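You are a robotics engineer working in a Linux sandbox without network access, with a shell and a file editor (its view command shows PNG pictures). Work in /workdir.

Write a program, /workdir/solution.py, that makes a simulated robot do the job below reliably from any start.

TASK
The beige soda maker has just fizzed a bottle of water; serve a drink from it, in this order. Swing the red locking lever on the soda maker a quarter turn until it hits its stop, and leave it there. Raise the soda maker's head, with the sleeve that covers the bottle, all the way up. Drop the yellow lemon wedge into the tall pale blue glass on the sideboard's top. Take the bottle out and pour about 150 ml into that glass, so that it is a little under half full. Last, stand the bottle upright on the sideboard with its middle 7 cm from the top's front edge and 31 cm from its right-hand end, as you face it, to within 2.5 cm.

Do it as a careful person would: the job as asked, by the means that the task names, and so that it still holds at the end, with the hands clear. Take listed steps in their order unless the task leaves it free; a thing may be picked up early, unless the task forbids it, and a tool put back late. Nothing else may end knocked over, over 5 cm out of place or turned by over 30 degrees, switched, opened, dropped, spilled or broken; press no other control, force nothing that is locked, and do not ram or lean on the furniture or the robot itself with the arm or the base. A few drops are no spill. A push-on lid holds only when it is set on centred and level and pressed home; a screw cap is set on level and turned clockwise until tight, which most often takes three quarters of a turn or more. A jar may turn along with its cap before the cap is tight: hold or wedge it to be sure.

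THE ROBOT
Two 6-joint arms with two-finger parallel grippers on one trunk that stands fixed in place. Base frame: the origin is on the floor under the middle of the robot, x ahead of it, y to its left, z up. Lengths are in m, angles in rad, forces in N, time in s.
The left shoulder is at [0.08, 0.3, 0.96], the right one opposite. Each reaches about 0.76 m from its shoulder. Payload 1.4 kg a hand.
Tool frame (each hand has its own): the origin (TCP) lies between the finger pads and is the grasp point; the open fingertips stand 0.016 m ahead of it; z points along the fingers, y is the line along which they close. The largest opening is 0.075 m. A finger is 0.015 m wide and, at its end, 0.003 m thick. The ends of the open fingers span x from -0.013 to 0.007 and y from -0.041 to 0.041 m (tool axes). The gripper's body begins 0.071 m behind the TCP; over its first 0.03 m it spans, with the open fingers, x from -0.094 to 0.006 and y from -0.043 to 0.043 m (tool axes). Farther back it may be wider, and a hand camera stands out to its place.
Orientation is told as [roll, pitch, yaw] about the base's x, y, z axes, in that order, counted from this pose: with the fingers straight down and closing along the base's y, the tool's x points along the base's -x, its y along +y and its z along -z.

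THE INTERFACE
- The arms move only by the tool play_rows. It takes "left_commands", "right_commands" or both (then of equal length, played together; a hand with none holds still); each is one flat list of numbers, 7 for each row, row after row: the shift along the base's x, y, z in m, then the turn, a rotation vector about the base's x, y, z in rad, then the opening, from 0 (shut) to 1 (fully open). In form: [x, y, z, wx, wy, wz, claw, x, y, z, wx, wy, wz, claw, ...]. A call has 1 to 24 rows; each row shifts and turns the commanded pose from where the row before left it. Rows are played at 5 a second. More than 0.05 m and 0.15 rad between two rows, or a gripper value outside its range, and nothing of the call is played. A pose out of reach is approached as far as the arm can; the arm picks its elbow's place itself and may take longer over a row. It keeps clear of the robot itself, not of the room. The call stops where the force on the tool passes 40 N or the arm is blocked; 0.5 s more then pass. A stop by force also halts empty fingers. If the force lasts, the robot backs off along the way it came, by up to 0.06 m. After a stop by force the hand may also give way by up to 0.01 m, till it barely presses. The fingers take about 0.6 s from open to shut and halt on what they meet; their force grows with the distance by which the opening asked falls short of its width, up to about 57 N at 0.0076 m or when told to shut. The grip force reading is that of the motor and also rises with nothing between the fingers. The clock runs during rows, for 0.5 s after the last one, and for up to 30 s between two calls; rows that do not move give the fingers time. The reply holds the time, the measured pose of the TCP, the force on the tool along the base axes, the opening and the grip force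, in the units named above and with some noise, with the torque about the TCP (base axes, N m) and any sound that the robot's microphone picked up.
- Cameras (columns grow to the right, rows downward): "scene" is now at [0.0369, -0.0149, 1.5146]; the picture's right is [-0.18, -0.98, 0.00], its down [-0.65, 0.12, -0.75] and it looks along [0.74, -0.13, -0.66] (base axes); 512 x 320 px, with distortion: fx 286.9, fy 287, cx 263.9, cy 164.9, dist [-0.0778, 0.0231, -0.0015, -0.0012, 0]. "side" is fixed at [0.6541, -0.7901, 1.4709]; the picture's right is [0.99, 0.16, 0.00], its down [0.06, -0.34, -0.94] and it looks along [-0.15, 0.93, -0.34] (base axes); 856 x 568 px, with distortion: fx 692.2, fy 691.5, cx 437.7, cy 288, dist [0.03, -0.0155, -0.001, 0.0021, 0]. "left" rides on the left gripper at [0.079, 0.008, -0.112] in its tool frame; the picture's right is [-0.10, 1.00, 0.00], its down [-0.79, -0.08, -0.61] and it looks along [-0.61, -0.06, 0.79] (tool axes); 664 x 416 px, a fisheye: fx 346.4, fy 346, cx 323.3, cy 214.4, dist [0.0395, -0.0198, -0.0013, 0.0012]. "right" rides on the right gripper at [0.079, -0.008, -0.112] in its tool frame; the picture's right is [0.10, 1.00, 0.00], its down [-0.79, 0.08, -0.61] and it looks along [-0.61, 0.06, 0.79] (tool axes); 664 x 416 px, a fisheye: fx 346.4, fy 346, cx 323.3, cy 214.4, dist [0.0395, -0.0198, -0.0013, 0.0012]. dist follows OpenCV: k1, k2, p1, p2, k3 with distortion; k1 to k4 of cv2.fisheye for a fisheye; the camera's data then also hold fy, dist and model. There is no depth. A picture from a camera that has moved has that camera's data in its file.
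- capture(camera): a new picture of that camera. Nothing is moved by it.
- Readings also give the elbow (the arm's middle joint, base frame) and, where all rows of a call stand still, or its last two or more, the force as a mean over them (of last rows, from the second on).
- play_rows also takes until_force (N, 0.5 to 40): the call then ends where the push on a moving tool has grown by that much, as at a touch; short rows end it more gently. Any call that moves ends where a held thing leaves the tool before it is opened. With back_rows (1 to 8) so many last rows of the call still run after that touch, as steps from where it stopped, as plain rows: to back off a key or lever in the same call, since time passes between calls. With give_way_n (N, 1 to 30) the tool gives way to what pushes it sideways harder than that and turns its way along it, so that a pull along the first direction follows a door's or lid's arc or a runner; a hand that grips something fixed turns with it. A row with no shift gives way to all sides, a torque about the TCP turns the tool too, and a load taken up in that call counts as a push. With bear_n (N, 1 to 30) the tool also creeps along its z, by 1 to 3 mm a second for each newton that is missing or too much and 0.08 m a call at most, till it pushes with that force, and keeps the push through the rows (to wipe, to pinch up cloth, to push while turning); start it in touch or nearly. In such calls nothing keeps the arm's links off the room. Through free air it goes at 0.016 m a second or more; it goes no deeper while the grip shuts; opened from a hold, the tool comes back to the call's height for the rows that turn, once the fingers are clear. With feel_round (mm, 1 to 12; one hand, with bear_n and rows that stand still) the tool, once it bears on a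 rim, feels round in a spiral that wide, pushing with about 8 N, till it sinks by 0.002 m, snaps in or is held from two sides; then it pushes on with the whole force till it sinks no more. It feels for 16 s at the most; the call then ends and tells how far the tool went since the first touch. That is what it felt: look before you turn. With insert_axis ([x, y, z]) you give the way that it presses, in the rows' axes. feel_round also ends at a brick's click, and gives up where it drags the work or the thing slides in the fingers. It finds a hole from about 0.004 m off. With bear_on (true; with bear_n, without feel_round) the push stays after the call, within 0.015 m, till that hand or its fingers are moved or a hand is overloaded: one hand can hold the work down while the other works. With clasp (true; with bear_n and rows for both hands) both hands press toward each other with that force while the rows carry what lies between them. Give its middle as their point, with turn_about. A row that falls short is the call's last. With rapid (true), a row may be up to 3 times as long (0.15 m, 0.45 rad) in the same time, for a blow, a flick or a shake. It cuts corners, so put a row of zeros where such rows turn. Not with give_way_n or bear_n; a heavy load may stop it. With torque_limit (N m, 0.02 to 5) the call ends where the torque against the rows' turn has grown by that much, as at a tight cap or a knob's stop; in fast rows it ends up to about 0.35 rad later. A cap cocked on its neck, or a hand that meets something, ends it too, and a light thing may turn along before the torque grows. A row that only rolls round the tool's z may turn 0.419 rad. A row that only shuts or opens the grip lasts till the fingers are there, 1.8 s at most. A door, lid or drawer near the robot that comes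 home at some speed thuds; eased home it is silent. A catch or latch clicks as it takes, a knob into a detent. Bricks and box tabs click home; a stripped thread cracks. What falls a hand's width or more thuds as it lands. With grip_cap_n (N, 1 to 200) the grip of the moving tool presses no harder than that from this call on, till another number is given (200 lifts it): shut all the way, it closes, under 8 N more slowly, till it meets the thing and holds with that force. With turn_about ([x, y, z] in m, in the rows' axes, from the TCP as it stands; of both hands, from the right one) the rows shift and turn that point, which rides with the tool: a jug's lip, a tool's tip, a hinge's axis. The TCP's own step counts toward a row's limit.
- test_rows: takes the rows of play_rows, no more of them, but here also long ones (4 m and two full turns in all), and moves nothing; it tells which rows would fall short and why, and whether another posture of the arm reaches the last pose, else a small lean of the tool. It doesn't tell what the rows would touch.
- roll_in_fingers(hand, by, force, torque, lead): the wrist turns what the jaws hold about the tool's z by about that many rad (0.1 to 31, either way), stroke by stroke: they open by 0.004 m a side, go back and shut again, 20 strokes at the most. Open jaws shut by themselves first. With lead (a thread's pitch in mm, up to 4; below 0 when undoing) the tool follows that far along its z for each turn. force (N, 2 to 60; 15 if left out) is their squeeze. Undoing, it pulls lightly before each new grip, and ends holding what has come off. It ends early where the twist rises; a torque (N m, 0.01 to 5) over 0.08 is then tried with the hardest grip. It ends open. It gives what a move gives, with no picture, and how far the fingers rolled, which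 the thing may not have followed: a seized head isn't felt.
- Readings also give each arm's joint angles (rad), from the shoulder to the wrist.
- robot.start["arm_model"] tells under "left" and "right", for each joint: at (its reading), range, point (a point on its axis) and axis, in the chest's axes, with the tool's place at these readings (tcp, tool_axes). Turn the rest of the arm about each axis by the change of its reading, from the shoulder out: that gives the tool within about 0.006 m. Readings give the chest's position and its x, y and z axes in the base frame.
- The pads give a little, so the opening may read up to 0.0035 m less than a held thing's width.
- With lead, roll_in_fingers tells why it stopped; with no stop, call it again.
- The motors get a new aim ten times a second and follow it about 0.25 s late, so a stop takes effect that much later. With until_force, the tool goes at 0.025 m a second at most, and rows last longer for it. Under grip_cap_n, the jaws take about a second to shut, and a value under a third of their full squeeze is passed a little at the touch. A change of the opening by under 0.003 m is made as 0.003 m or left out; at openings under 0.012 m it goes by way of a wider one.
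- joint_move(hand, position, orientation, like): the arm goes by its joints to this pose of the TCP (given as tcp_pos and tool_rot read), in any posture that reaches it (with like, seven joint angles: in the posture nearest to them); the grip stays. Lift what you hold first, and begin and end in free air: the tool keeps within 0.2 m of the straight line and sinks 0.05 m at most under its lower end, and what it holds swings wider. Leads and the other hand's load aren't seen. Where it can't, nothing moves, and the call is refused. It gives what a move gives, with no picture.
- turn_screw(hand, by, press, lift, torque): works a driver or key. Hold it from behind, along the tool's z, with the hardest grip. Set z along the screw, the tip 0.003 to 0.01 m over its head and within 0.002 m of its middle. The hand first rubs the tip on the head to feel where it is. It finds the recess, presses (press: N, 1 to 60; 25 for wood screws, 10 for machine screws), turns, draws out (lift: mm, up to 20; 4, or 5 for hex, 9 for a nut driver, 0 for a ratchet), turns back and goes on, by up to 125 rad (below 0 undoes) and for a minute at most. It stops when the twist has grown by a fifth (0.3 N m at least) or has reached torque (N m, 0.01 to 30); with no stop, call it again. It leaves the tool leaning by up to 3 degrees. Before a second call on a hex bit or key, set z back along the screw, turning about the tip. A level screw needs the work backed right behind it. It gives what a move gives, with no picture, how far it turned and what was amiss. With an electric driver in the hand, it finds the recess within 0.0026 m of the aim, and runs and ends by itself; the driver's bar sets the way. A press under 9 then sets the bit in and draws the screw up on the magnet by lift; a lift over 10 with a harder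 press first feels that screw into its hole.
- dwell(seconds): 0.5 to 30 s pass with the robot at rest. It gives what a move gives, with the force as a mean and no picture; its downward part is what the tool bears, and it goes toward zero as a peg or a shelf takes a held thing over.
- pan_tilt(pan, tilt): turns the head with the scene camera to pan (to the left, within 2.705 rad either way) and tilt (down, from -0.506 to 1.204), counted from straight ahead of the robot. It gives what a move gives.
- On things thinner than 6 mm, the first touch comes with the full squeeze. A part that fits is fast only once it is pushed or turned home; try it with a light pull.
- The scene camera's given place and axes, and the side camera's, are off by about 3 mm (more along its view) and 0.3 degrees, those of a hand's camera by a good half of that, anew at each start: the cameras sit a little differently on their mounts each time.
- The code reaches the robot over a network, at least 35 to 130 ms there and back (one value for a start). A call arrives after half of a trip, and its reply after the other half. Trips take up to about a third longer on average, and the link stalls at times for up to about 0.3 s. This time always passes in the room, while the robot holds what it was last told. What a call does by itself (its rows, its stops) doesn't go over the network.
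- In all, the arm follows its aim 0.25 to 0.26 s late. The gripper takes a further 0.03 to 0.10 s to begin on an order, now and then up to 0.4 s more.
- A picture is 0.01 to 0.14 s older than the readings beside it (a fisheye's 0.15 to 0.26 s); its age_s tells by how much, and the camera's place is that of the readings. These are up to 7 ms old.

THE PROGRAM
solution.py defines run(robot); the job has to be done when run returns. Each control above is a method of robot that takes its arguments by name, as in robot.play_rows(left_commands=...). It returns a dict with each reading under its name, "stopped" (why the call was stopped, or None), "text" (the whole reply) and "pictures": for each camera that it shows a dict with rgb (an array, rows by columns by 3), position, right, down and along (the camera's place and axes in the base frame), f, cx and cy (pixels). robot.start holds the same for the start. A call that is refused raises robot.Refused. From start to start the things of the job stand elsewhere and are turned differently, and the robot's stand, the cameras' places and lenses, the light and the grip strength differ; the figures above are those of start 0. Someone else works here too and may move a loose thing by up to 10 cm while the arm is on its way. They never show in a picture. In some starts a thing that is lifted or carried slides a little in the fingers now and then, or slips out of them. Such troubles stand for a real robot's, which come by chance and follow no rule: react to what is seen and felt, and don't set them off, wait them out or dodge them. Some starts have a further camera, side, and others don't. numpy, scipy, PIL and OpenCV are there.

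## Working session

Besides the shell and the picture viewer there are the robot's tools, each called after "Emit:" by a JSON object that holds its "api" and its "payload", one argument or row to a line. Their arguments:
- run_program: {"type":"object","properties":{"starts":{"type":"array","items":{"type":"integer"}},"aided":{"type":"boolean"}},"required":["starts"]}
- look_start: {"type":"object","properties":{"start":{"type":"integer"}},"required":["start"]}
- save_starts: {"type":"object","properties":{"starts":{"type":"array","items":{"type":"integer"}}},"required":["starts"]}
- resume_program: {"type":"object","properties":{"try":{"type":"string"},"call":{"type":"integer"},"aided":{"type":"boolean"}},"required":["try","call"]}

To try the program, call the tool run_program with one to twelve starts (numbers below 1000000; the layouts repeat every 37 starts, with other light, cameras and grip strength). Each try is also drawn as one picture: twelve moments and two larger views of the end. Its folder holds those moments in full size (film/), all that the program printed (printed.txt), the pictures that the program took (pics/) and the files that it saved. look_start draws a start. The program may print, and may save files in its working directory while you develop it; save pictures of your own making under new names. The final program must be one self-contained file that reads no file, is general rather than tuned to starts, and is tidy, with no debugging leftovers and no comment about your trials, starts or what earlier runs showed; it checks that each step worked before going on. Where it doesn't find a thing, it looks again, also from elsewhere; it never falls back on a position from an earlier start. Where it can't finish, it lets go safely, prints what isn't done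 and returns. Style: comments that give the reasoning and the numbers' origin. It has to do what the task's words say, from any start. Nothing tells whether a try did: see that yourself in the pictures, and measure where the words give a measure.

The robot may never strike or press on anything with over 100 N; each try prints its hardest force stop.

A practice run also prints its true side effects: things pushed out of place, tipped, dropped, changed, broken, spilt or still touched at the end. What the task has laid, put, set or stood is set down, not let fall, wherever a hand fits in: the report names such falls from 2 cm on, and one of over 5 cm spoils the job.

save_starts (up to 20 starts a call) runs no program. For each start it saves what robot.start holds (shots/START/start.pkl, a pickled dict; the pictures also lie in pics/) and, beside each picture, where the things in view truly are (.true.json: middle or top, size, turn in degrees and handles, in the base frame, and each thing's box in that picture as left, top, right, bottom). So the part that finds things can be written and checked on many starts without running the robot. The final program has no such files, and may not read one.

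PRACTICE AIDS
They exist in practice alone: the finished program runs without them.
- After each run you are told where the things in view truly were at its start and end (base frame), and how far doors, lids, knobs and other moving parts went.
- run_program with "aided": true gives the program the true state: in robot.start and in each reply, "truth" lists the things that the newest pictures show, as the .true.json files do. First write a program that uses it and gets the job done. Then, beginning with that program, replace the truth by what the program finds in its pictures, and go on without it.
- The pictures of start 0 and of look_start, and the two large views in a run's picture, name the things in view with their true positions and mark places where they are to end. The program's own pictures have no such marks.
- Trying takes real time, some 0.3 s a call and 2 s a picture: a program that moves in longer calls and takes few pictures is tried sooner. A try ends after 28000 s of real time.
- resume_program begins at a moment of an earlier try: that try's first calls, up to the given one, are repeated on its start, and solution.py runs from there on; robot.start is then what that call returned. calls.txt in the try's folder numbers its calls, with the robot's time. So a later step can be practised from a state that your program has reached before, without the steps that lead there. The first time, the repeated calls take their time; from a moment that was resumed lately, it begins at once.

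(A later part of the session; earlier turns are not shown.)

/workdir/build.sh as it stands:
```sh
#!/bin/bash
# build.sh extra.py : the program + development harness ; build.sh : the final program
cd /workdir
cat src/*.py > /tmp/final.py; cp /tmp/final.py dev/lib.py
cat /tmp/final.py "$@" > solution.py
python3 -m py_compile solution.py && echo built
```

```bash
cd /workdir && cat src/55_top.py src/60_maker.py
```

```text
# ---------------------------------------------------------------- fingertips on the sideboard's top

def lowest_tip(R, gap):
    """The middle of the fingertips' lowest corners, in the tool frame."""
    corners = np.vstack([finger_points(gap, sign, [0.016]) for sign in (1, -1)])
    return np.average(corners, 0, np.exp(-corners @ R[2] / 0.0005))


def over(pose):
    """From where a hand comes down to that pose: above it, and a little back, which keeps it in reach."""
    return pose[0] + 0.06 * UP - 0.04 * pose[1][:, 2] * [1, 1, 0], pose[1]


def room_on_top(work, plan):
    """The fingers alone may touch the top."""
    balls = plan.arm.balls(plan.gap)
    over_top = gaps_to(work.blocks("bottle", "base", "glass"), plan.poses, balls[balls[:, 2] < -0.03]).min()
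    way_in = [(plan.poses[0][0] + 0.03 * UP, plan.poses[0][1])]
    return min(over_top, plan.gaps(work.blocks("top"), way_in + plan.poses).min()) - 0.004


def face_maker(work, arm, near):
    """Pointing down, a hand's camera sees too little of the maker. So it looks at that first, from close by."""
    column, ahead, plans = work.maker.place([0.05, 0, 0]), bearing(arm.side, near), []
    for way, back, up, off in itertools.product((level(column - near), heading(ahead)), (0.03, 0.07, 0.12, 0.18),
                                                (0.04, 0.08, 0.13), deg(np.arange(-50, 51, 10))):
        p = near + up * UP - back * way
        askance = wrap(ahead + off - azimuth(column - p))
        plans.append(Plan(arm, FULL_GAP, [(p, aim(ahead + off, deg(-30)))], askance ** 2 + 2 * (up + back)))
    blocks = work.blocks()
    plan = best_plan(plans, lambda plan: plan.gaps(blocks).min() - 0.03, 0.01)
    if plan:
        work.travel(arm, plan.poses[0], FULL_GAP)
        work.fix(arm, FAR_OFF, least=FAIR_FIT)


def hover(work, plan):
    """Take the hand, corrected by the maker, over the plan's first pose."""
    (p, R), work.plan = plan.poses[0], plan
    face_maker(work, plan.arm, backed((p + 0.06 * UP, R), 0.05)[0])
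    work.check_reach(plan)
    work.travel(plan.arm, over((p, R)), plan.gap)


def touch_down(arm, pose):
    """Lower the fingertips until the top holds them back, which shows as a lag behind their goal."""
    for depth in (0.007, 0.012, 0.017, 0.023, 0.029, 0.035, 0.041):
        arm.follow([(pose[0] - depth * UP, pose[1])], 0.05, rest=1)
        lag = -arm.miss()[0][2]
        if lag > 0.004:
            return pose[0] - (depth - lag) * UP, pose[1]
    raise Trouble("the fingers don't meet the top")


# ---------------------------------------------------------------- a maker that stands too far back
# The fingertips nudge the front of its base to the left. It turns about its back edge, 0.19 m from them, which
# brings the lever 0.025 m nearer. That is within the 30 degrees and 0.05 m by which a thing may end out of place.

NUDGE = deg(16)


def plan_nudge(work):
    """The shut fingers' flat edge, on the camera's side, faces the base and comes down 0.015 m beside it."""
    spot, left, plans = work.maker.place([-0.025, -0.08, TOP]), heading(work.maker.yaw + QUARTER), []
    for arm, off, pitch, roll in itertools.product(work.arms, deg(np.arange(-40, 41, 10)), deg([-70, -55, -42]),
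                                                   deg([-90, -75, 75, 90])):
        R = aim(bearing(arm.side, spot) + off, pitch, roll)
        if R[:, 0] @ left > 0.8:
            tip = lowest_tip(R, 0)
            pose = (spot - R @ tip - 0.007 * left, R)
            plans.append(Plan(arm, 0, [pose, over(pose)], 0.3 * abs(off) + 3 * (1 - R[:, 0] @ left), tip=tip))
    return work.choose(plans, lambda plan: room_on_top(work, plan), wanted=0.01, least_spare=0.02)


def nudge_maker(work, part):
    """The soft arm trails by 0.008 m for each newton that the push lacks, so the next go is that much firmer."""
    first, plan = work.maker_at_first, plan_nudge(work)
    to_go = NUDGE - (first.yaw - work.maker.yaw)
    if not plan or to_go < deg(3) or np.linalg.norm(work.maker.origin - first.origin) > 0.036:
        raise Trouble(f"no hand gets at the {part}")
    arm, (p, R), way = plan.arm, plan.poses[0], heading(work.maker.yaw + deg(110))
    hover(work, plan)
    work.fix(arm)
    arm.follow([(p + 0.025 * UP, R)], 0.08)
    arm.trim(0.002)
    p, R = touch_down(arm, (p, R))
    p, arm.push_at = p + 0.015 * heading(work.maker.yaw + QUARTER), plan.tip
    rows = [row for push in (-UP, work.nudge_force * way - UP) for row in arm.rows_through([(p, R)], 0.05, push)]
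    rows += arm.rows_through([(p + 0.19 * to_go * way, R)], 0.05) + [STILL] * 2
    arm.play(rows + arm.rows_through([(p - 0.01 * way, R)], 0.15, 0 * UP))
    arm.follow([(p - 0.01 * way + 0.03 * UP, R), over((p - 0.01 * way, R))], 0.08)
    work.look_round()
    work.nudge_force += 0.19 * max(NUDGE - (first.yaw - work.maker.yaw), 0) / 0.008


# ---------------------------------------------------------------- the lever
# A fingertip pushes the flag round. It takes about 0.05 N m.

QUARTER, LEVER_TORQUE = np.pi / 2, 0.05


def lever_stroke(arm, maker, R, gap, finger, radius, end, dip, cost):
    """The tip pushes the flag's long end away (radius above 0), or sweeps its short end aside (below 0).

    The tip's innermost corner keeps that radius, and its lowest one dips that far below the flag's top.
    None if another part of the finger would touch near the shaft."""
    skin = np.vstack([finger_points(gap, sign, np.arange(0.016, -0.04, -0.004), 4)
                      for sign in ((1, -1) if gap == 0 else (finger,))])
    tip, skin = skin[skin[:, 2] > 0.015] @ R.T, skin @ R.T
    height = tip[:, 2].min() + dip - 0.012
    skin = skin[np.abs(skin[:, 2] - height) < 0.013]
    angles = np.linspace(min(maker.lever, end - 0.2), end, 6)
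    ways = np.sign(radius) * about(2, maker.yaw + angles)[:, :, 0]
    outward = np.cross(ways, UP)
    shift = abs(radius) - (tip @ outward.T).min(0)
    radii = skin @ outward.T + shift
    ahead = np.where(np.abs(np.sign(radius) * radii - 0.006) < 0.026, skin @ ways.T, -1.0)  # beside the flag
    touch = np.average(radii, 0, np.exp((ahead - ahead.max(0)) / 0.001))
    if touch.min() < 0.7 * abs(radius):
        return None
    places = maker.place(PIVOT) - height * UP + shift[:, None] * outward - (ahead.max(0) + 0.004)[:, None] * ways
    places = [places[0] - 0.007 * ways[0], *places, places[-1] - 0.009 * ways[-1]]
    return Plan(arm, gap, [(p, R) for p in places], cost, rise=0.2, angles=angles, tip=tip.mean(0) @ R,
                pushes=LEVER_TORQUE / np.minimum(touch, 0.025)[:, None] * ways)


def lever_plans(work, tight):
    """Where the hand doesn't get all the way round the long end, the short end has to finish the turn."""
    maker, plans, step = work.maker, [], 1 if tight else 2
    pivot = maker.place(PIVOT)
    strokes = [(0.019, 90, 0.01, 0.0), (0.014, 90, 0.01, 0.25)]  # radius, end, dip and cost
    if maker.lever < deg(42):
        strokes += [(0.019, 62, 0.01, 0.5), (0.019, 52, 0.01, 0.6), (0.014, 52, 0.01, 0.75)]
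        strokes += [(0.011, 48, 0.007, 1.1)] * tight
    else:
        strokes += [(-0.010, 90, 0.01, 0.1)] + [(-0.010, 90, 0.007, 0.35), (-0.013, 90, 0.007, 0.7)] * tight
    postures = np.arange(-30, 41, 5 * step), np.arange(0, 28, 4.5 * step), np.arange(-90, 91, 15 * step)
    for arm, off, pitch, roll in itertools.product(work.arms, *map(deg, postures)):
        R = aim(bearing(arm.side, pivot) + off, pitch, roll)
        if arm.spare([(pivot - 0.045 * R[:, 2], R)])[0] > 0:
            # From the right, the finger's side meets the short end's very corner, where it has most leverage.
            awkward, from_left = 0.1 * abs(off) + 0.2 * pitch, max(deg(15) - wrap(azimuth(R[:, 2]) - maker.yaw), 0)
            plans += [lever_stroke(arm, maker, R, gap, finger, radius, deg(end), dip,
                                   cost + awkward + gap + 0.25 * from_left * (radius < 0))
                      for gap, finger in ((0, 1), (FULL_GAP, 1), (FULL_GAP, -1)) for radius, end, dip, cost in strokes]
    return [plan for plan in plans if plan]


def plan_lever(work):
    """At the end of the arms' reach, more postures are tried, and smaller holds on the flag."""
    blocks = work.blocks("lever")

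    def room(plan):
        stroke, balls = plan.poses[1:-1], plan.arm.balls(plan.gap)
        least = plan.gaps(blocks, stroke).min()
        if least > 0:
            passing = [(plan.angles[k], [plan.backed(by, k) for by in (0, 0.015, 0.03)], balls) for k in (0, -1)]
            passing += [(angle, [pose], balls[balls[:, 2] < 0]) for angle, pose in zip(plan.angles, stroke)]
            for angle, poses, own in passing:
                least = min(least, gaps_to(work.maker.changed(lever=angle).lever_blocks(), poses, own).min() + 0.004)
            least = min(least, plan.way_in(blocks), plan.way_in(blocks, -1))
        return least

    plan = work.choose(lever_plans(work, False), room, least_spare=0.012)
    return plan if plan and plan.cost < 1.2 else work.choose(lever_plans(work, True), room, least_spare=0.001)


def swing_lever(work):
    plan = plan_lever(work)
    if not plan:
        return nudge_maker(work, "lever")
    work.approach(plan)
    arm, (_, *stroke, after), end = plan.arm, plan.poses, plan.angles[-1]
    arm.push_at, rows = plan.tip, []
    for (p, R), push in zip(stroke, plan.pushes):
        rows += arm.rows_through([(p, R)], 0.04, push)
    if end == QUARTER:  # a little farther and 1.5 N harder, to be sure of the stop
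        rows += arm.rows_through([(p + 0.002 * unit(push), R)], 0.04, push + 1.5 * unit(push)) + [STILL] * 2
    arm.play(rows + arm.rows_through([(p, R)], 0.04, 0 * UP) + arm.rows_through([after], 0.04) + [STILL])
    arm.follow([plan.backed(0.07, -1)], 0.08, rest=1)
    angle, doubt = work.measure(arm, "lever", end)
    work.maker.lever = QUARTER if end == QUARTER and is_at_stop(angle, doubt) else min(angle, deg(80))
    if work.maker.lever < end - deg(9):
        raise Trouble("the lever didn't go far enough")


def is_at_stop(angle, doubt):
    return angle > QUARTER - deg(3) - min(2 * doubt, deg(10))


# ---------------------------------------------------------------- the head
# It sticks at the bottom harder than the soft wrist can lift, and a harder pull would tip the maker.
# So the fingers first squeeze it up against the open latch. From there a finger under its tab lifts it.

LOOSE = 0.008  # from this lift on, it sticks no more


def plan_squeeze(work):
    """The upper finger has to lie over the latch, the lower under the head, and neither near the fizz button.

    They close upright: on a slant, they would drag the latch along, and the lever off its stop."""
    maker, plans = work.maker, []
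    latch = maker.place([[a, PIVOT[1], LATCH_TOP] for a in (0.013, 0.02, 0.027)])
    underside = maker.place([[a, -0.031, HEAD_UNDERSIDE] for a in np.arange(-0.02, 0.04, 0.005)])
    tips = maker.place([[a, b, (LATCH_TOP + HEAD_UNDERSIDE) / 2] for a in np.arange(0.01, 0.055, 0.003)
                        for b in np.arange(-0.044, -0.015, 0.002)])
    button = post(maker.place([0.005, 0, 0]), 0.022, 1.15, 1.2)  # with the way that it rises
    near = [button, maker.lever_blocks()[0], post(maker.origin, 0.0233, 1.08, 1.13), *maker.body_blocks()[1:]]
    fingers = np.vstack([finger_points(gap, sign, [0.016, 0.002, -0.012, -0.03], 3)
                         for gap in (FULL_GAP, 0.056) for sign in (1, -1)])
    for yaw, roll in itertools.product(deg(np.arange(-10, 91, 5)), (QUARTER, -QUARTER)):
        R = aim(maker.yaw + yaw, 0, roll)
        P = tips - 0.016 * R[:, 2]
        hold = np.min([inside_finger((spots - P[:, None]) @ R).max(1) for spots in (latch, underside)], 0)
        margin = np.minimum(hold, distance_to(near, P[:, None] + fingers @ R.T).min(1) - 0.001)
        if margin.max() > 0:
            cost = np.exp(-margin.max() / 0.004)
            plans += [Plan(arm, FULL_GAP, [(P[margin.argmax()], R)], cost, margin=margin.max()) for arm in work.arms]
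    blocks = work.blocks()
    return work.choose(plans, lambda plan: plan.way_in(blocks), wanted=0.003)


def squeeze_head(work):
    plan = plan_squeeze(work)
    if not plan:
        return nudge_maker(work, "maker's head")
    work.approach(plan)
    arm, (p, R) = plan.arm, plan.poses[0]
    # The jaws stop at 0.058 m while it sticks, and at the head's own 0.042 m once it has come loose.
    for force in (28, 40, 55):
        arm.set_gap(0, grip_cap_n=force)
        arm.play([STILL] * 4)
        if arm.gap() < 0.052:
            break
    lift = float(np.clip(0.056 - arm.gap(), 0, 0.015))
    # Should the upper finger rub on the latch as it lets go, then the way that keeps the lever at its stop.
    p = p + lift / 2 * UP - 0.008 * heading(work.maker.yaw + QUARTER)
    arm.follow([(p, R)], 0.05)
    arm.let_go(FULL_GAP)
    arm.follow([backed((p, R), 0.07)], 0.07, rest=1)
    work.maker.lift = lift
    work.maker.lift = work.measure(arm, "lift", lift)[0]
    if work.maker.lift < LOOSE:
        raise Trouble("the maker's head didn't come loose")
    with contextlib.suppress(Trouble):  # from here the flag may be hard to make out
        angle, doubt = work.measure(arm, "lever", QUARTER)
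        if not is_at_stop(angle, doubt):
            work.maker.lever = min(angle, deg(80))


def plan_lift(work):
    """With the hand on its side, the lower fingertip goes under the tab."""
    maker, plans = work.maker, []
    for arm, yaw, pitch, roll in itertools.product(work.arms, deg(range(-40, 41, 10)), deg([0, 10]), deg([90, -90])):
        R = aim(maker.yaw + yaw, pitch, roll)
        tip = np.array([-0.003, -np.sign(R[2, 1]) * FULL_GAP / 2, 0.016])
        poses = [(maker.place([-0.056 - 0.006 * abs(np.sin(yaw)), 0, TAB_UNDERSIDE + lift]) - R @ tip, R)
                 for lift in (maker.lift - 0.011, maker.lift, HEAD_TRAVEL)]
        plans.append(Plan(arm, FULL_GAP, poses, 0.4 * yaw ** 2 + 0.3 * pitch, tip=tip))
    low, high = work.blocks(), work.blocks("head")

    def room(plan):
        return min(plan.way_in(low), plan.gaps(high, between(*plan.poses[1:], 0.035)).min())

    return work.choose(plans, room, wanted=0.003, least_spare=0.012)


def lift_head(work):
    plan = plan_lift(work)
    if not plan:
        raise Trouble("no hand gets under the maker's tab")
    work.approach(plan)
    arm, (_, under, (top, R)) = plan.arm, plan.poses
    arm.push_at, arm.heard = plan.tip - [0, 0, 0.008], ""
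    # The push bends the arm by some 0.14 m. It is built up and taken off within one call, since the
    # robot would take the arm for blocked. Once moving, the head runs some 0.02 m ahead of the hand.
    end = max(top[2] - 0.02, under[0][2] + 0.005) * UP + top * [1, 1, 0]
    rows = arm.rows_through([under], 0.2, work.lift_force * UP) + arm.rows_through([(end, R)], 0.06) + [STILL] * 2
    work.lift_force += 1.2  # for the next go, should this one fall short
    arm.play(rows + arm.rows_through([(end - 0.01 * UP, R)], 0.2, 0 * UP) + [STILL])
    p = arm.meant()[0] - max(arm.miss()[0][2], 0) * UP
    work.maker.lift = HEAD_TRAVEL if "click" in arm.heard else work.maker.lift + max(p[2] - under[0][2], 0)
    arm.follow([(p, R), backed((p, R), 0.09)], 0.08, rest=1)
    work.maker.lift = work.measure(arm, "lift", work.maker.lift, FAR_OFF)[0]
    if work.maker.lift < HEAD_TRAVEL - 0.005:
        raise Trouble("the maker's head didn't go all the way up")
    work.maker.lift = HEAD_TRAVEL
    work.look_round()
```

```bash
cd /workdir && cat src/70_lemon.py
```

```text
# ---------------------------------------------------------------- the lemon wedge

WEDGE_WIDTH = 0.014
PINCH = np.array([0.0, 0.0, 0.011])  # where the wedge's middle is held, in the tool frame
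GENTLE = 5                           # N: soft food keeps a dent from 7 N on


def wedge_balls(way):
    """The held wedge, lying along that direction of the tool frame."""
    return np.array([[*(PINCH + t * way), WEDGE_WIDTH / 2 + 0.001] for t in (-0.016, 0, 0.016)])


def pinching(spot, R):
    """The pose at which the fingers touch the top on either side of a wedge on that spot."""
    return (spot - R @ PINCH) * [1, 1, 0] + (TOP - lowest_tip(R, WEDGE_WIDTH) @ R[2]) * UP, R


def lifting(work, pose):
    """The wedge's way up from the top. Near the front edge it first goes inward, lest it should fall off."""
    (p, R), (high, _) = pose, over(pose)
    inward = work.overhang(high + R @ PINCH) * heading(work.top.yaw)
    return [(p + 0.012 * UP, R), (high + inward - 0.035 * UP, R), (high + inward, R)]


def pick_plans(work, arm, lemon):
    """The fingers close level and across the wedge, as its ends are pointed. If it lies askew, they turn it."""
    plans, lengthwise = [], heading(lemon.yaw)
    for off, pitch, roll in itertools.product(deg(np.arange(-50, 51, 10)), deg([-85, -70, -55, -42, -30]),
                                              deg(np.arange(-90, 91, 15))):
        R = aim(bearing(arm.side, lemon.origin) + off, pitch, roll)
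        slope, askew = np.arcsin(abs(R[2, 1])), np.arcsin(min(abs(level(R[:, 1]) @ lengthwise), 1))
        if slope < deg(22) and askew < deg(38):
            cost = 4 * slope ** 2 + 2 * askew ** 2 + 0.1 * abs(off) + 0.15 * abs(pitch + deg(55)) + 0.05 * abs(roll)
            pose = pinching(lemon.origin, R)
            plans.append(Plan(arm, 0.05 + 0.03 * np.sin(askew), [pose, over(pose), *lifting(work, pose)], cost,
                              way=unit(lengthwise @ R * [1, 0, 1])))
    return plans


def plan_drop(work, arm, wedge):
    """The wedge hangs over the glass's middle, as upright as may be, with it and the fingers just above the rim."""
    plans = []
    for off, pitch in itertools.product(deg(np.arange(-30, 31, 10)), deg(np.arange(-70, -9, 10))):
        R = aim(bearing(arm.side, work.glass) + off, pitch)
        lowest = min((wedge[:, :3] @ R[2] - wedge[:, 3]).min(), (finger_points(0.04, 1) @ R[2]).min())
        p = work.glass - R @ PINCH * [1, 1, 0] + (RIM + 0.01 - lowest) * UP
        lying = np.linalg.norm((R @ (wedge[-1, :3] - wedge[0, :3]))[:2])
        plans.append(Plan(arm, 0.04, [(p, R)], 0.2 * abs(off) + 6 * lying + 0.3 * abs(pitch + deg(30))))
    blocks = work.blocks()
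    return work.choose(plans, lambda plan: plan.gaps(blocks, [plan.poses[0], backed(plan.poses[0], 0.05)]).min())


def plan_pick(work, lemon):
    """A hand that also reaches the glass comes first, since another has to pass the wedge on."""
    plans = []
    for arm in work.arms:
        drop = plan_drop(work, arm, wedge_balls(np.array([0.7, 0, 0.7])))
        for plan in pick_plans(work, arm, lemon):
            plan.cost += drop.cost if drop else 1.5
            plans.append(plan)
    return work.choose(plans, lambda plan: room_on_top(work, plan), wanted=0.01)


def plan_pull(work, lemon):
    """Where no hand can pinch the wedge, a fingertip draws it in by its nearer end, which also turns it.

    Far off, only the lower finger of a flat hand gets there. It bears on the wedge, which follows by friction."""
    plans, blocks = [], work.blocks("top")
    for arm, off, far in itertools.product(work.arms, deg(np.arange(-30, 31, 10)), (0.05, 0.075, 0.1, 0.125)):
        ahead, lengthwise = heading(bearing(arm.side, lemon.origin) + off), heading(lemon.yaw)
        spot = lemon.origin - 0.017 * np.copysign(1, lengthwise @ ahead) * lengthwise + 0.019 * ahead + TOP * UP
        end = lemon.origin - (far - 0.012) * ahead + LEMON_Z * UP
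        if work.top.local(end)[0] < 0.035 or distance_to(blocks, end) < 0.02:
            continue
        left = max(np.linalg.norm((end - mount(arm.side))[:2]) - 0.6, 0)  # from 0.6 m on, few pinches are in reach
        for pitch, roll, gap in itertools.product(deg([-55, -42, -32, -26]), deg([-90, -60, 0, 60, 90]), (0, FULL_GAP)):
            R = aim(azimuth(ahead), pitch, roll)
            tip, cost = lowest_tip(R, gap), 0.3 * abs(off) + 2 * far + 8 * left + 0.5 * pitch + 0.1 * abs(roll) + gap
            start, stop = [(spot - by * ahead - R @ tip, R) for by in (0, far)]
            plans.append(Plan(arm, gap, [start, stop, over(start), over(stop)], cost, tip=tip))
    return work.choose(plans, lambda plan: room_on_top(work, plan), wanted=0.01)


def lemon_on_top(work, view):
    def may_lie_at(spot):
        # Seen through the glass, a wedge in it seems to lie behind it.
        return work.is_free(spot[None])[0] and not view.cover(work.glass + GLASS["clear glass"], 2)[
            tuple(np.clip(view.pixel(spot), 0, [view.width - 1, view.height - 1]).astype(int)[::-1])]

    return find_lemon(view, may_lie_at)


def sight_lemon(arm, spot, leeway):
    """The wedge's place as this hand sees it. Looking at a slant, it tells its bearing better than its distance."""
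    view = arm.look()
    seen = find_lemon(view, lambda there: np.linalg.norm((there - spot)[:2]) < 0.15)
    if seen:
        ahead, steep = level(spot - view.eye), -unit(spot + LEMON_Z * UP - view.eye)[2]
        shift = seen.origin - spot
        shift -= (1 - steep) * (shift @ ahead) * ahead
        if np.linalg.norm(shift) < leeway:
            return spot + shift
    raise Trouble("the lemon wedge isn't where it was seen")


def reach_down(work, plan, lemon):
    """Set the fingertips on the top at the plan's first pose, as put right by two looks at the wedge."""
    arm, (p, R) = plan.arm, plan.poses[0]
    hover(work, plan)
    spot = sight_lemon(arm, lemon.origin, 0.03)
    arm.follow([(p + spot - lemon.origin + 0.03 * UP, R)], 0.08)
    arm.trim(0.002)
    return touch_down(arm, (p + sight_lemon(arm, spot, 0.015) - lemon.origin, R))


def pull_lemon(work, plan, lemon):
    arm, (p, R) = plan.arm, reach_down(work, plan, lemon)
    end, arm.push_at = p + plan.poses[1][0] - plan.poses[0][0], plan.tip
    arm.play(arm.rows_through([(p, R)], 0.05, -1.5 * UP) + arm.rows_through([(end, R)], 0.04) + [STILL]
             + arm.rows_through([(end + 0.03 * UP, R), over((end, R))], 0.08, 0 * UP))
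    work.park(arm)


def pick_lemon(work, plan, lemon):
    work.pick, arm, (p, R) = plan, plan.arm, reach_down(work, plan, lemon)
    # On a slope, the lower finger rises as it closes. The hand follows only while it leans on the top.
    sink = (plan.gap - WEDGE_WIDTH) / 2 * abs(R[2, 1])
    if arm.meant()[0][2] > p[2] - sink - 0.004:
        arm.follow([(p - (sink + 0.005) * UP, R)], 0.05)
    arm.set_gap(0, grip_cap_n=GENTLE)
    arm.play([STILL] * 2)
    if 0.007 < arm.gap() < WEDGE_WIDTH + 0.009:
        arm.holds, arm.load = "wedge", wedge_balls(plan.way)
    else:
        arm.let_go(plan.gap)
    arm.follow(lifting(work, (p, R)), 0.08, rest=1)
    if not arm.holds or arm.has_lost_it():
        raise Trouble("the fingers missed the lemon wedge")


def plan_handover(work, arm):
    """A place to lay the wedge where the other hand gets it, pointing the way that hand comes."""
    pick, other, plans = work.pick, work.other(arm), []
    for a, b, turned in itertools.product((0.04, 0.08, 0.12), np.arange(0.1, 0.7, 0.04), deg(np.arange(-90, 91, 15))):
        spot, R = work.top.place([a, b, 0]), about(2, turned) @ pick.poses[0][1]
        toward = bearing(other.side, spot)
        spare = other.spare([pinching(spot, aim(toward, deg(-50)))])[0]
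        cost = np.exp(-max(spare, 0) / 0.03) + np.sin(azimuth(R @ pick.way) - toward) ** 2 + 0.1 * abs(turned)
        if spare > 0.01 and distance_to(work.blocks("top"), spot + LEMON_Z * UP) > 0.06:
            plans.append(Plan(arm, pick.gap, [pinching(spot, R), over(pinching(spot, R))], cost))
    return work.choose(plans, lambda plan: room_on_top(work, plan), wanted=0.01)


def lay_lemon_down(work, plan):
    arm, (p, R) = plan.arm, plan.poses[0]
    work.plan = plan
    work.travel(arm, over((p, R)))
    arm.follow([(p + 0.025 * UP, R)], 0.08)
    arm.trim(0.002)
    p, R = touch_down(arm, (p, R))
    arm.follow([(p, R)], 0.05)
    arm.let_go(plan.gap)
    arm.follow([(p + 0.03 * UP, R), over((p, R))], 0.08)
    work.park(arm)


def drop_lemon(work, plan):
    """Correct the hand by the glass from a little short of it, then open the fingers over it."""
    arm, (p, R) = plan.arm, plan.poses[0]
    work.plan, ahead = plan, level(R[:, 2])
    looks, blocks = [], work.blocks()
    for back, up, pitch, off in itertools.product((0.09, 0.12, 0.15), (0.05, 0.07, 0.09), deg([-45, -35, -25]),
                                                  deg([0, -15, 15])):
        spot = work.glass - back * heading(azimuth(ahead) + off) + (RIM + up) * UP
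        cost = up + back + 0.3 * abs(pitch + deg(35)) + 0.2 * abs(off) + 4 * work.overhang(spot)
        looks.append(Plan(arm, 0.02, [(spot, aim(azimuth(ahead) + off, pitch))], cost))
    look = best_plan(looks, lambda look: look.gaps(blocks).min() - 0.025, 0.01)
    if not look:
        raise Trouble("the hand can't look at the glass")
    work.travel(arm, look.poses[0])
    with arm.on_trial():
        work.fix_by_glass(arm, FAR_OFF)
        arm.follow([(p + 0.015 * UP - 0.04 * ahead, R)], 0.1, rest=1)
        work.fix_by_glass(arm, NEARLY_RIGHT)
    arm.follow([(p + 0.01 * UP, R)], 0.05)
    arm.trim(0.003)
    arm.follow([(p, R)], 0.05, rest=1)
    if arm.has_lost_it():
        raise Trouble("the lemon wedge slipped out")
    arm.let_go(arm.gap() + 0.025)
    arm.follow([(p + 0.03 * UP - 0.08 * ahead, R)], 0.1)
    work.park(arm)


def serve_lemon(work):
    if not work.holder("wedge"):
        lemon = work.look_for("the lemon wedge", lambda view: lemon_on_top(work, view))
        if plan := plan_pick(work, lemon):
            pick_lemon(work, plan, lemon)
        elif plan := plan_pull(work, lemon):
            return pull_lemon(work, plan, lemon)
        else:
            raise Trouble("no hand gets at the lemon wedge")
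    arm = work.holder("wedge")
    plan = plan_drop(work, arm, arm.load)
    if not plan:
        plan = plan_handover(work, arm)
        if not plan:
            raise Trouble("the lemon wedge can't be brought to the glass")
        return lay_lemon_down(work, plan)
    drop_lemon(work, plan)
    empty = work.glass_floor
    work.locate_glass()
    if np.subtract(*np.percentile(work.glass_floor - empty, [85, 15])) < 0.1:
        try:
            work.look_for("the lemon wedge", lambda view: lemon_on_top(work, view))
        except Trouble:
            print("The lemon wedge was let go over the glass, but is to be seen neither in it nor beside it.")
        else:
            raise Trouble("the lemon wedge fell beside the glass")
    work.lemon_served = True
```

```bash
cd /workdir && ./build.sh && awk 'length>120' solution.py | wc -l; python3 -m pyflakes solution.py 2>&1 | head; python3 -m pycodestyle --max-line-length=120 solution.py 2>&1 | head; grep -n -B3 "^# -----" solution.py | awk -F'[-:]' '{print}' | cut -c1-90 | head -90
```

```text
built
0
python3.13: No module named pyflakes
python3.13: No module named pycodestyle
25-    """Trouble that another go would only make worse."""
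26-
27-
28:# ---------------------------------------------------------------- small geometry
--
88-    return poses[:1] + [p for a, b in zip(poses, poses[1:]) for p in between(a, b, step
89-
90-
91:# ---------------------------------------------------------------- the arms' kinematics
--
209-    return np.array(balls + [[0.086, 0.008 * SIDE[side], -0.12, 0.021]])
210-
211-
212:# ---------------------------------------------------------------- what is in the way
--
243-    return np.minimum(gaps_to(blocks, poses, balls), (distance_to(blocks, links) - LIN
244-
245-
246:# ---------------------------------------------------------------- pictures
--
352-        return [np.argwhere(labels == k)[:, ::-1] for k in order]
353-
354-
355:# ---------------------------------------------------------------- fitting shapes to a
--
518-    return seek(view, lambda x: as_seen(solids, view.eye, x), guess[None], np.repeat([
519-
520-
521:# ---------------------------------------------------------------- the things
--
634-            post(foot, NECK_R, z, z + BOTTLE_H)]
635-
636-
637:# ---------------------------------------------------------------- one arm
--
878-            raise
879-
880-
881:# ---------------------------------------------------------------- choosing how to mov
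--
959-    return kept[1:] + poses[-1:]
960-
961-
962:# ---------------------------------------------------------------- finding things
--
1173-    return glass_holds(heights[6:-6]), near.mean(1) - 0.75 * far.mean(1)
1174-
1175-
1176:# ---------------------------------------------------------------- the workplace
--
1476-        arm.trim(0.0012)
1477-
1478-
1479:# ---------------------------------------------------------------- fingertips on the 
--
1530-    raise Trouble("the fingers don't meet the top")
1531-
1532-
1533:# ---------------------------------------------------------------- a maker that stand
--
1571-    work.nudge_force += 0.19 * max(NUDGE - (first.yaw - work.maker.yaw), 0) / 0.008
1572-
1573-
1574:# ---------------------------------------------------------------- the lever
--
1666-    return angle > QUARTER - deg(3) - min(2 * doubt, deg(10))
1667-
1668-
1669:# ---------------------------------------------------------------- the head
--
1766-    work.look_round()
1767-
1768-
1769:# ---------------------------------------------------------------- the lemon wedge
--
1989-    work.lemon_served = True
1990-
1991-
1992:# ---------------------------------------------------------------- the bottle
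--
2292-    stand_bottle(work, plan)
2293-
2294-
2295:# ---------------------------------------------------------------- the job
```

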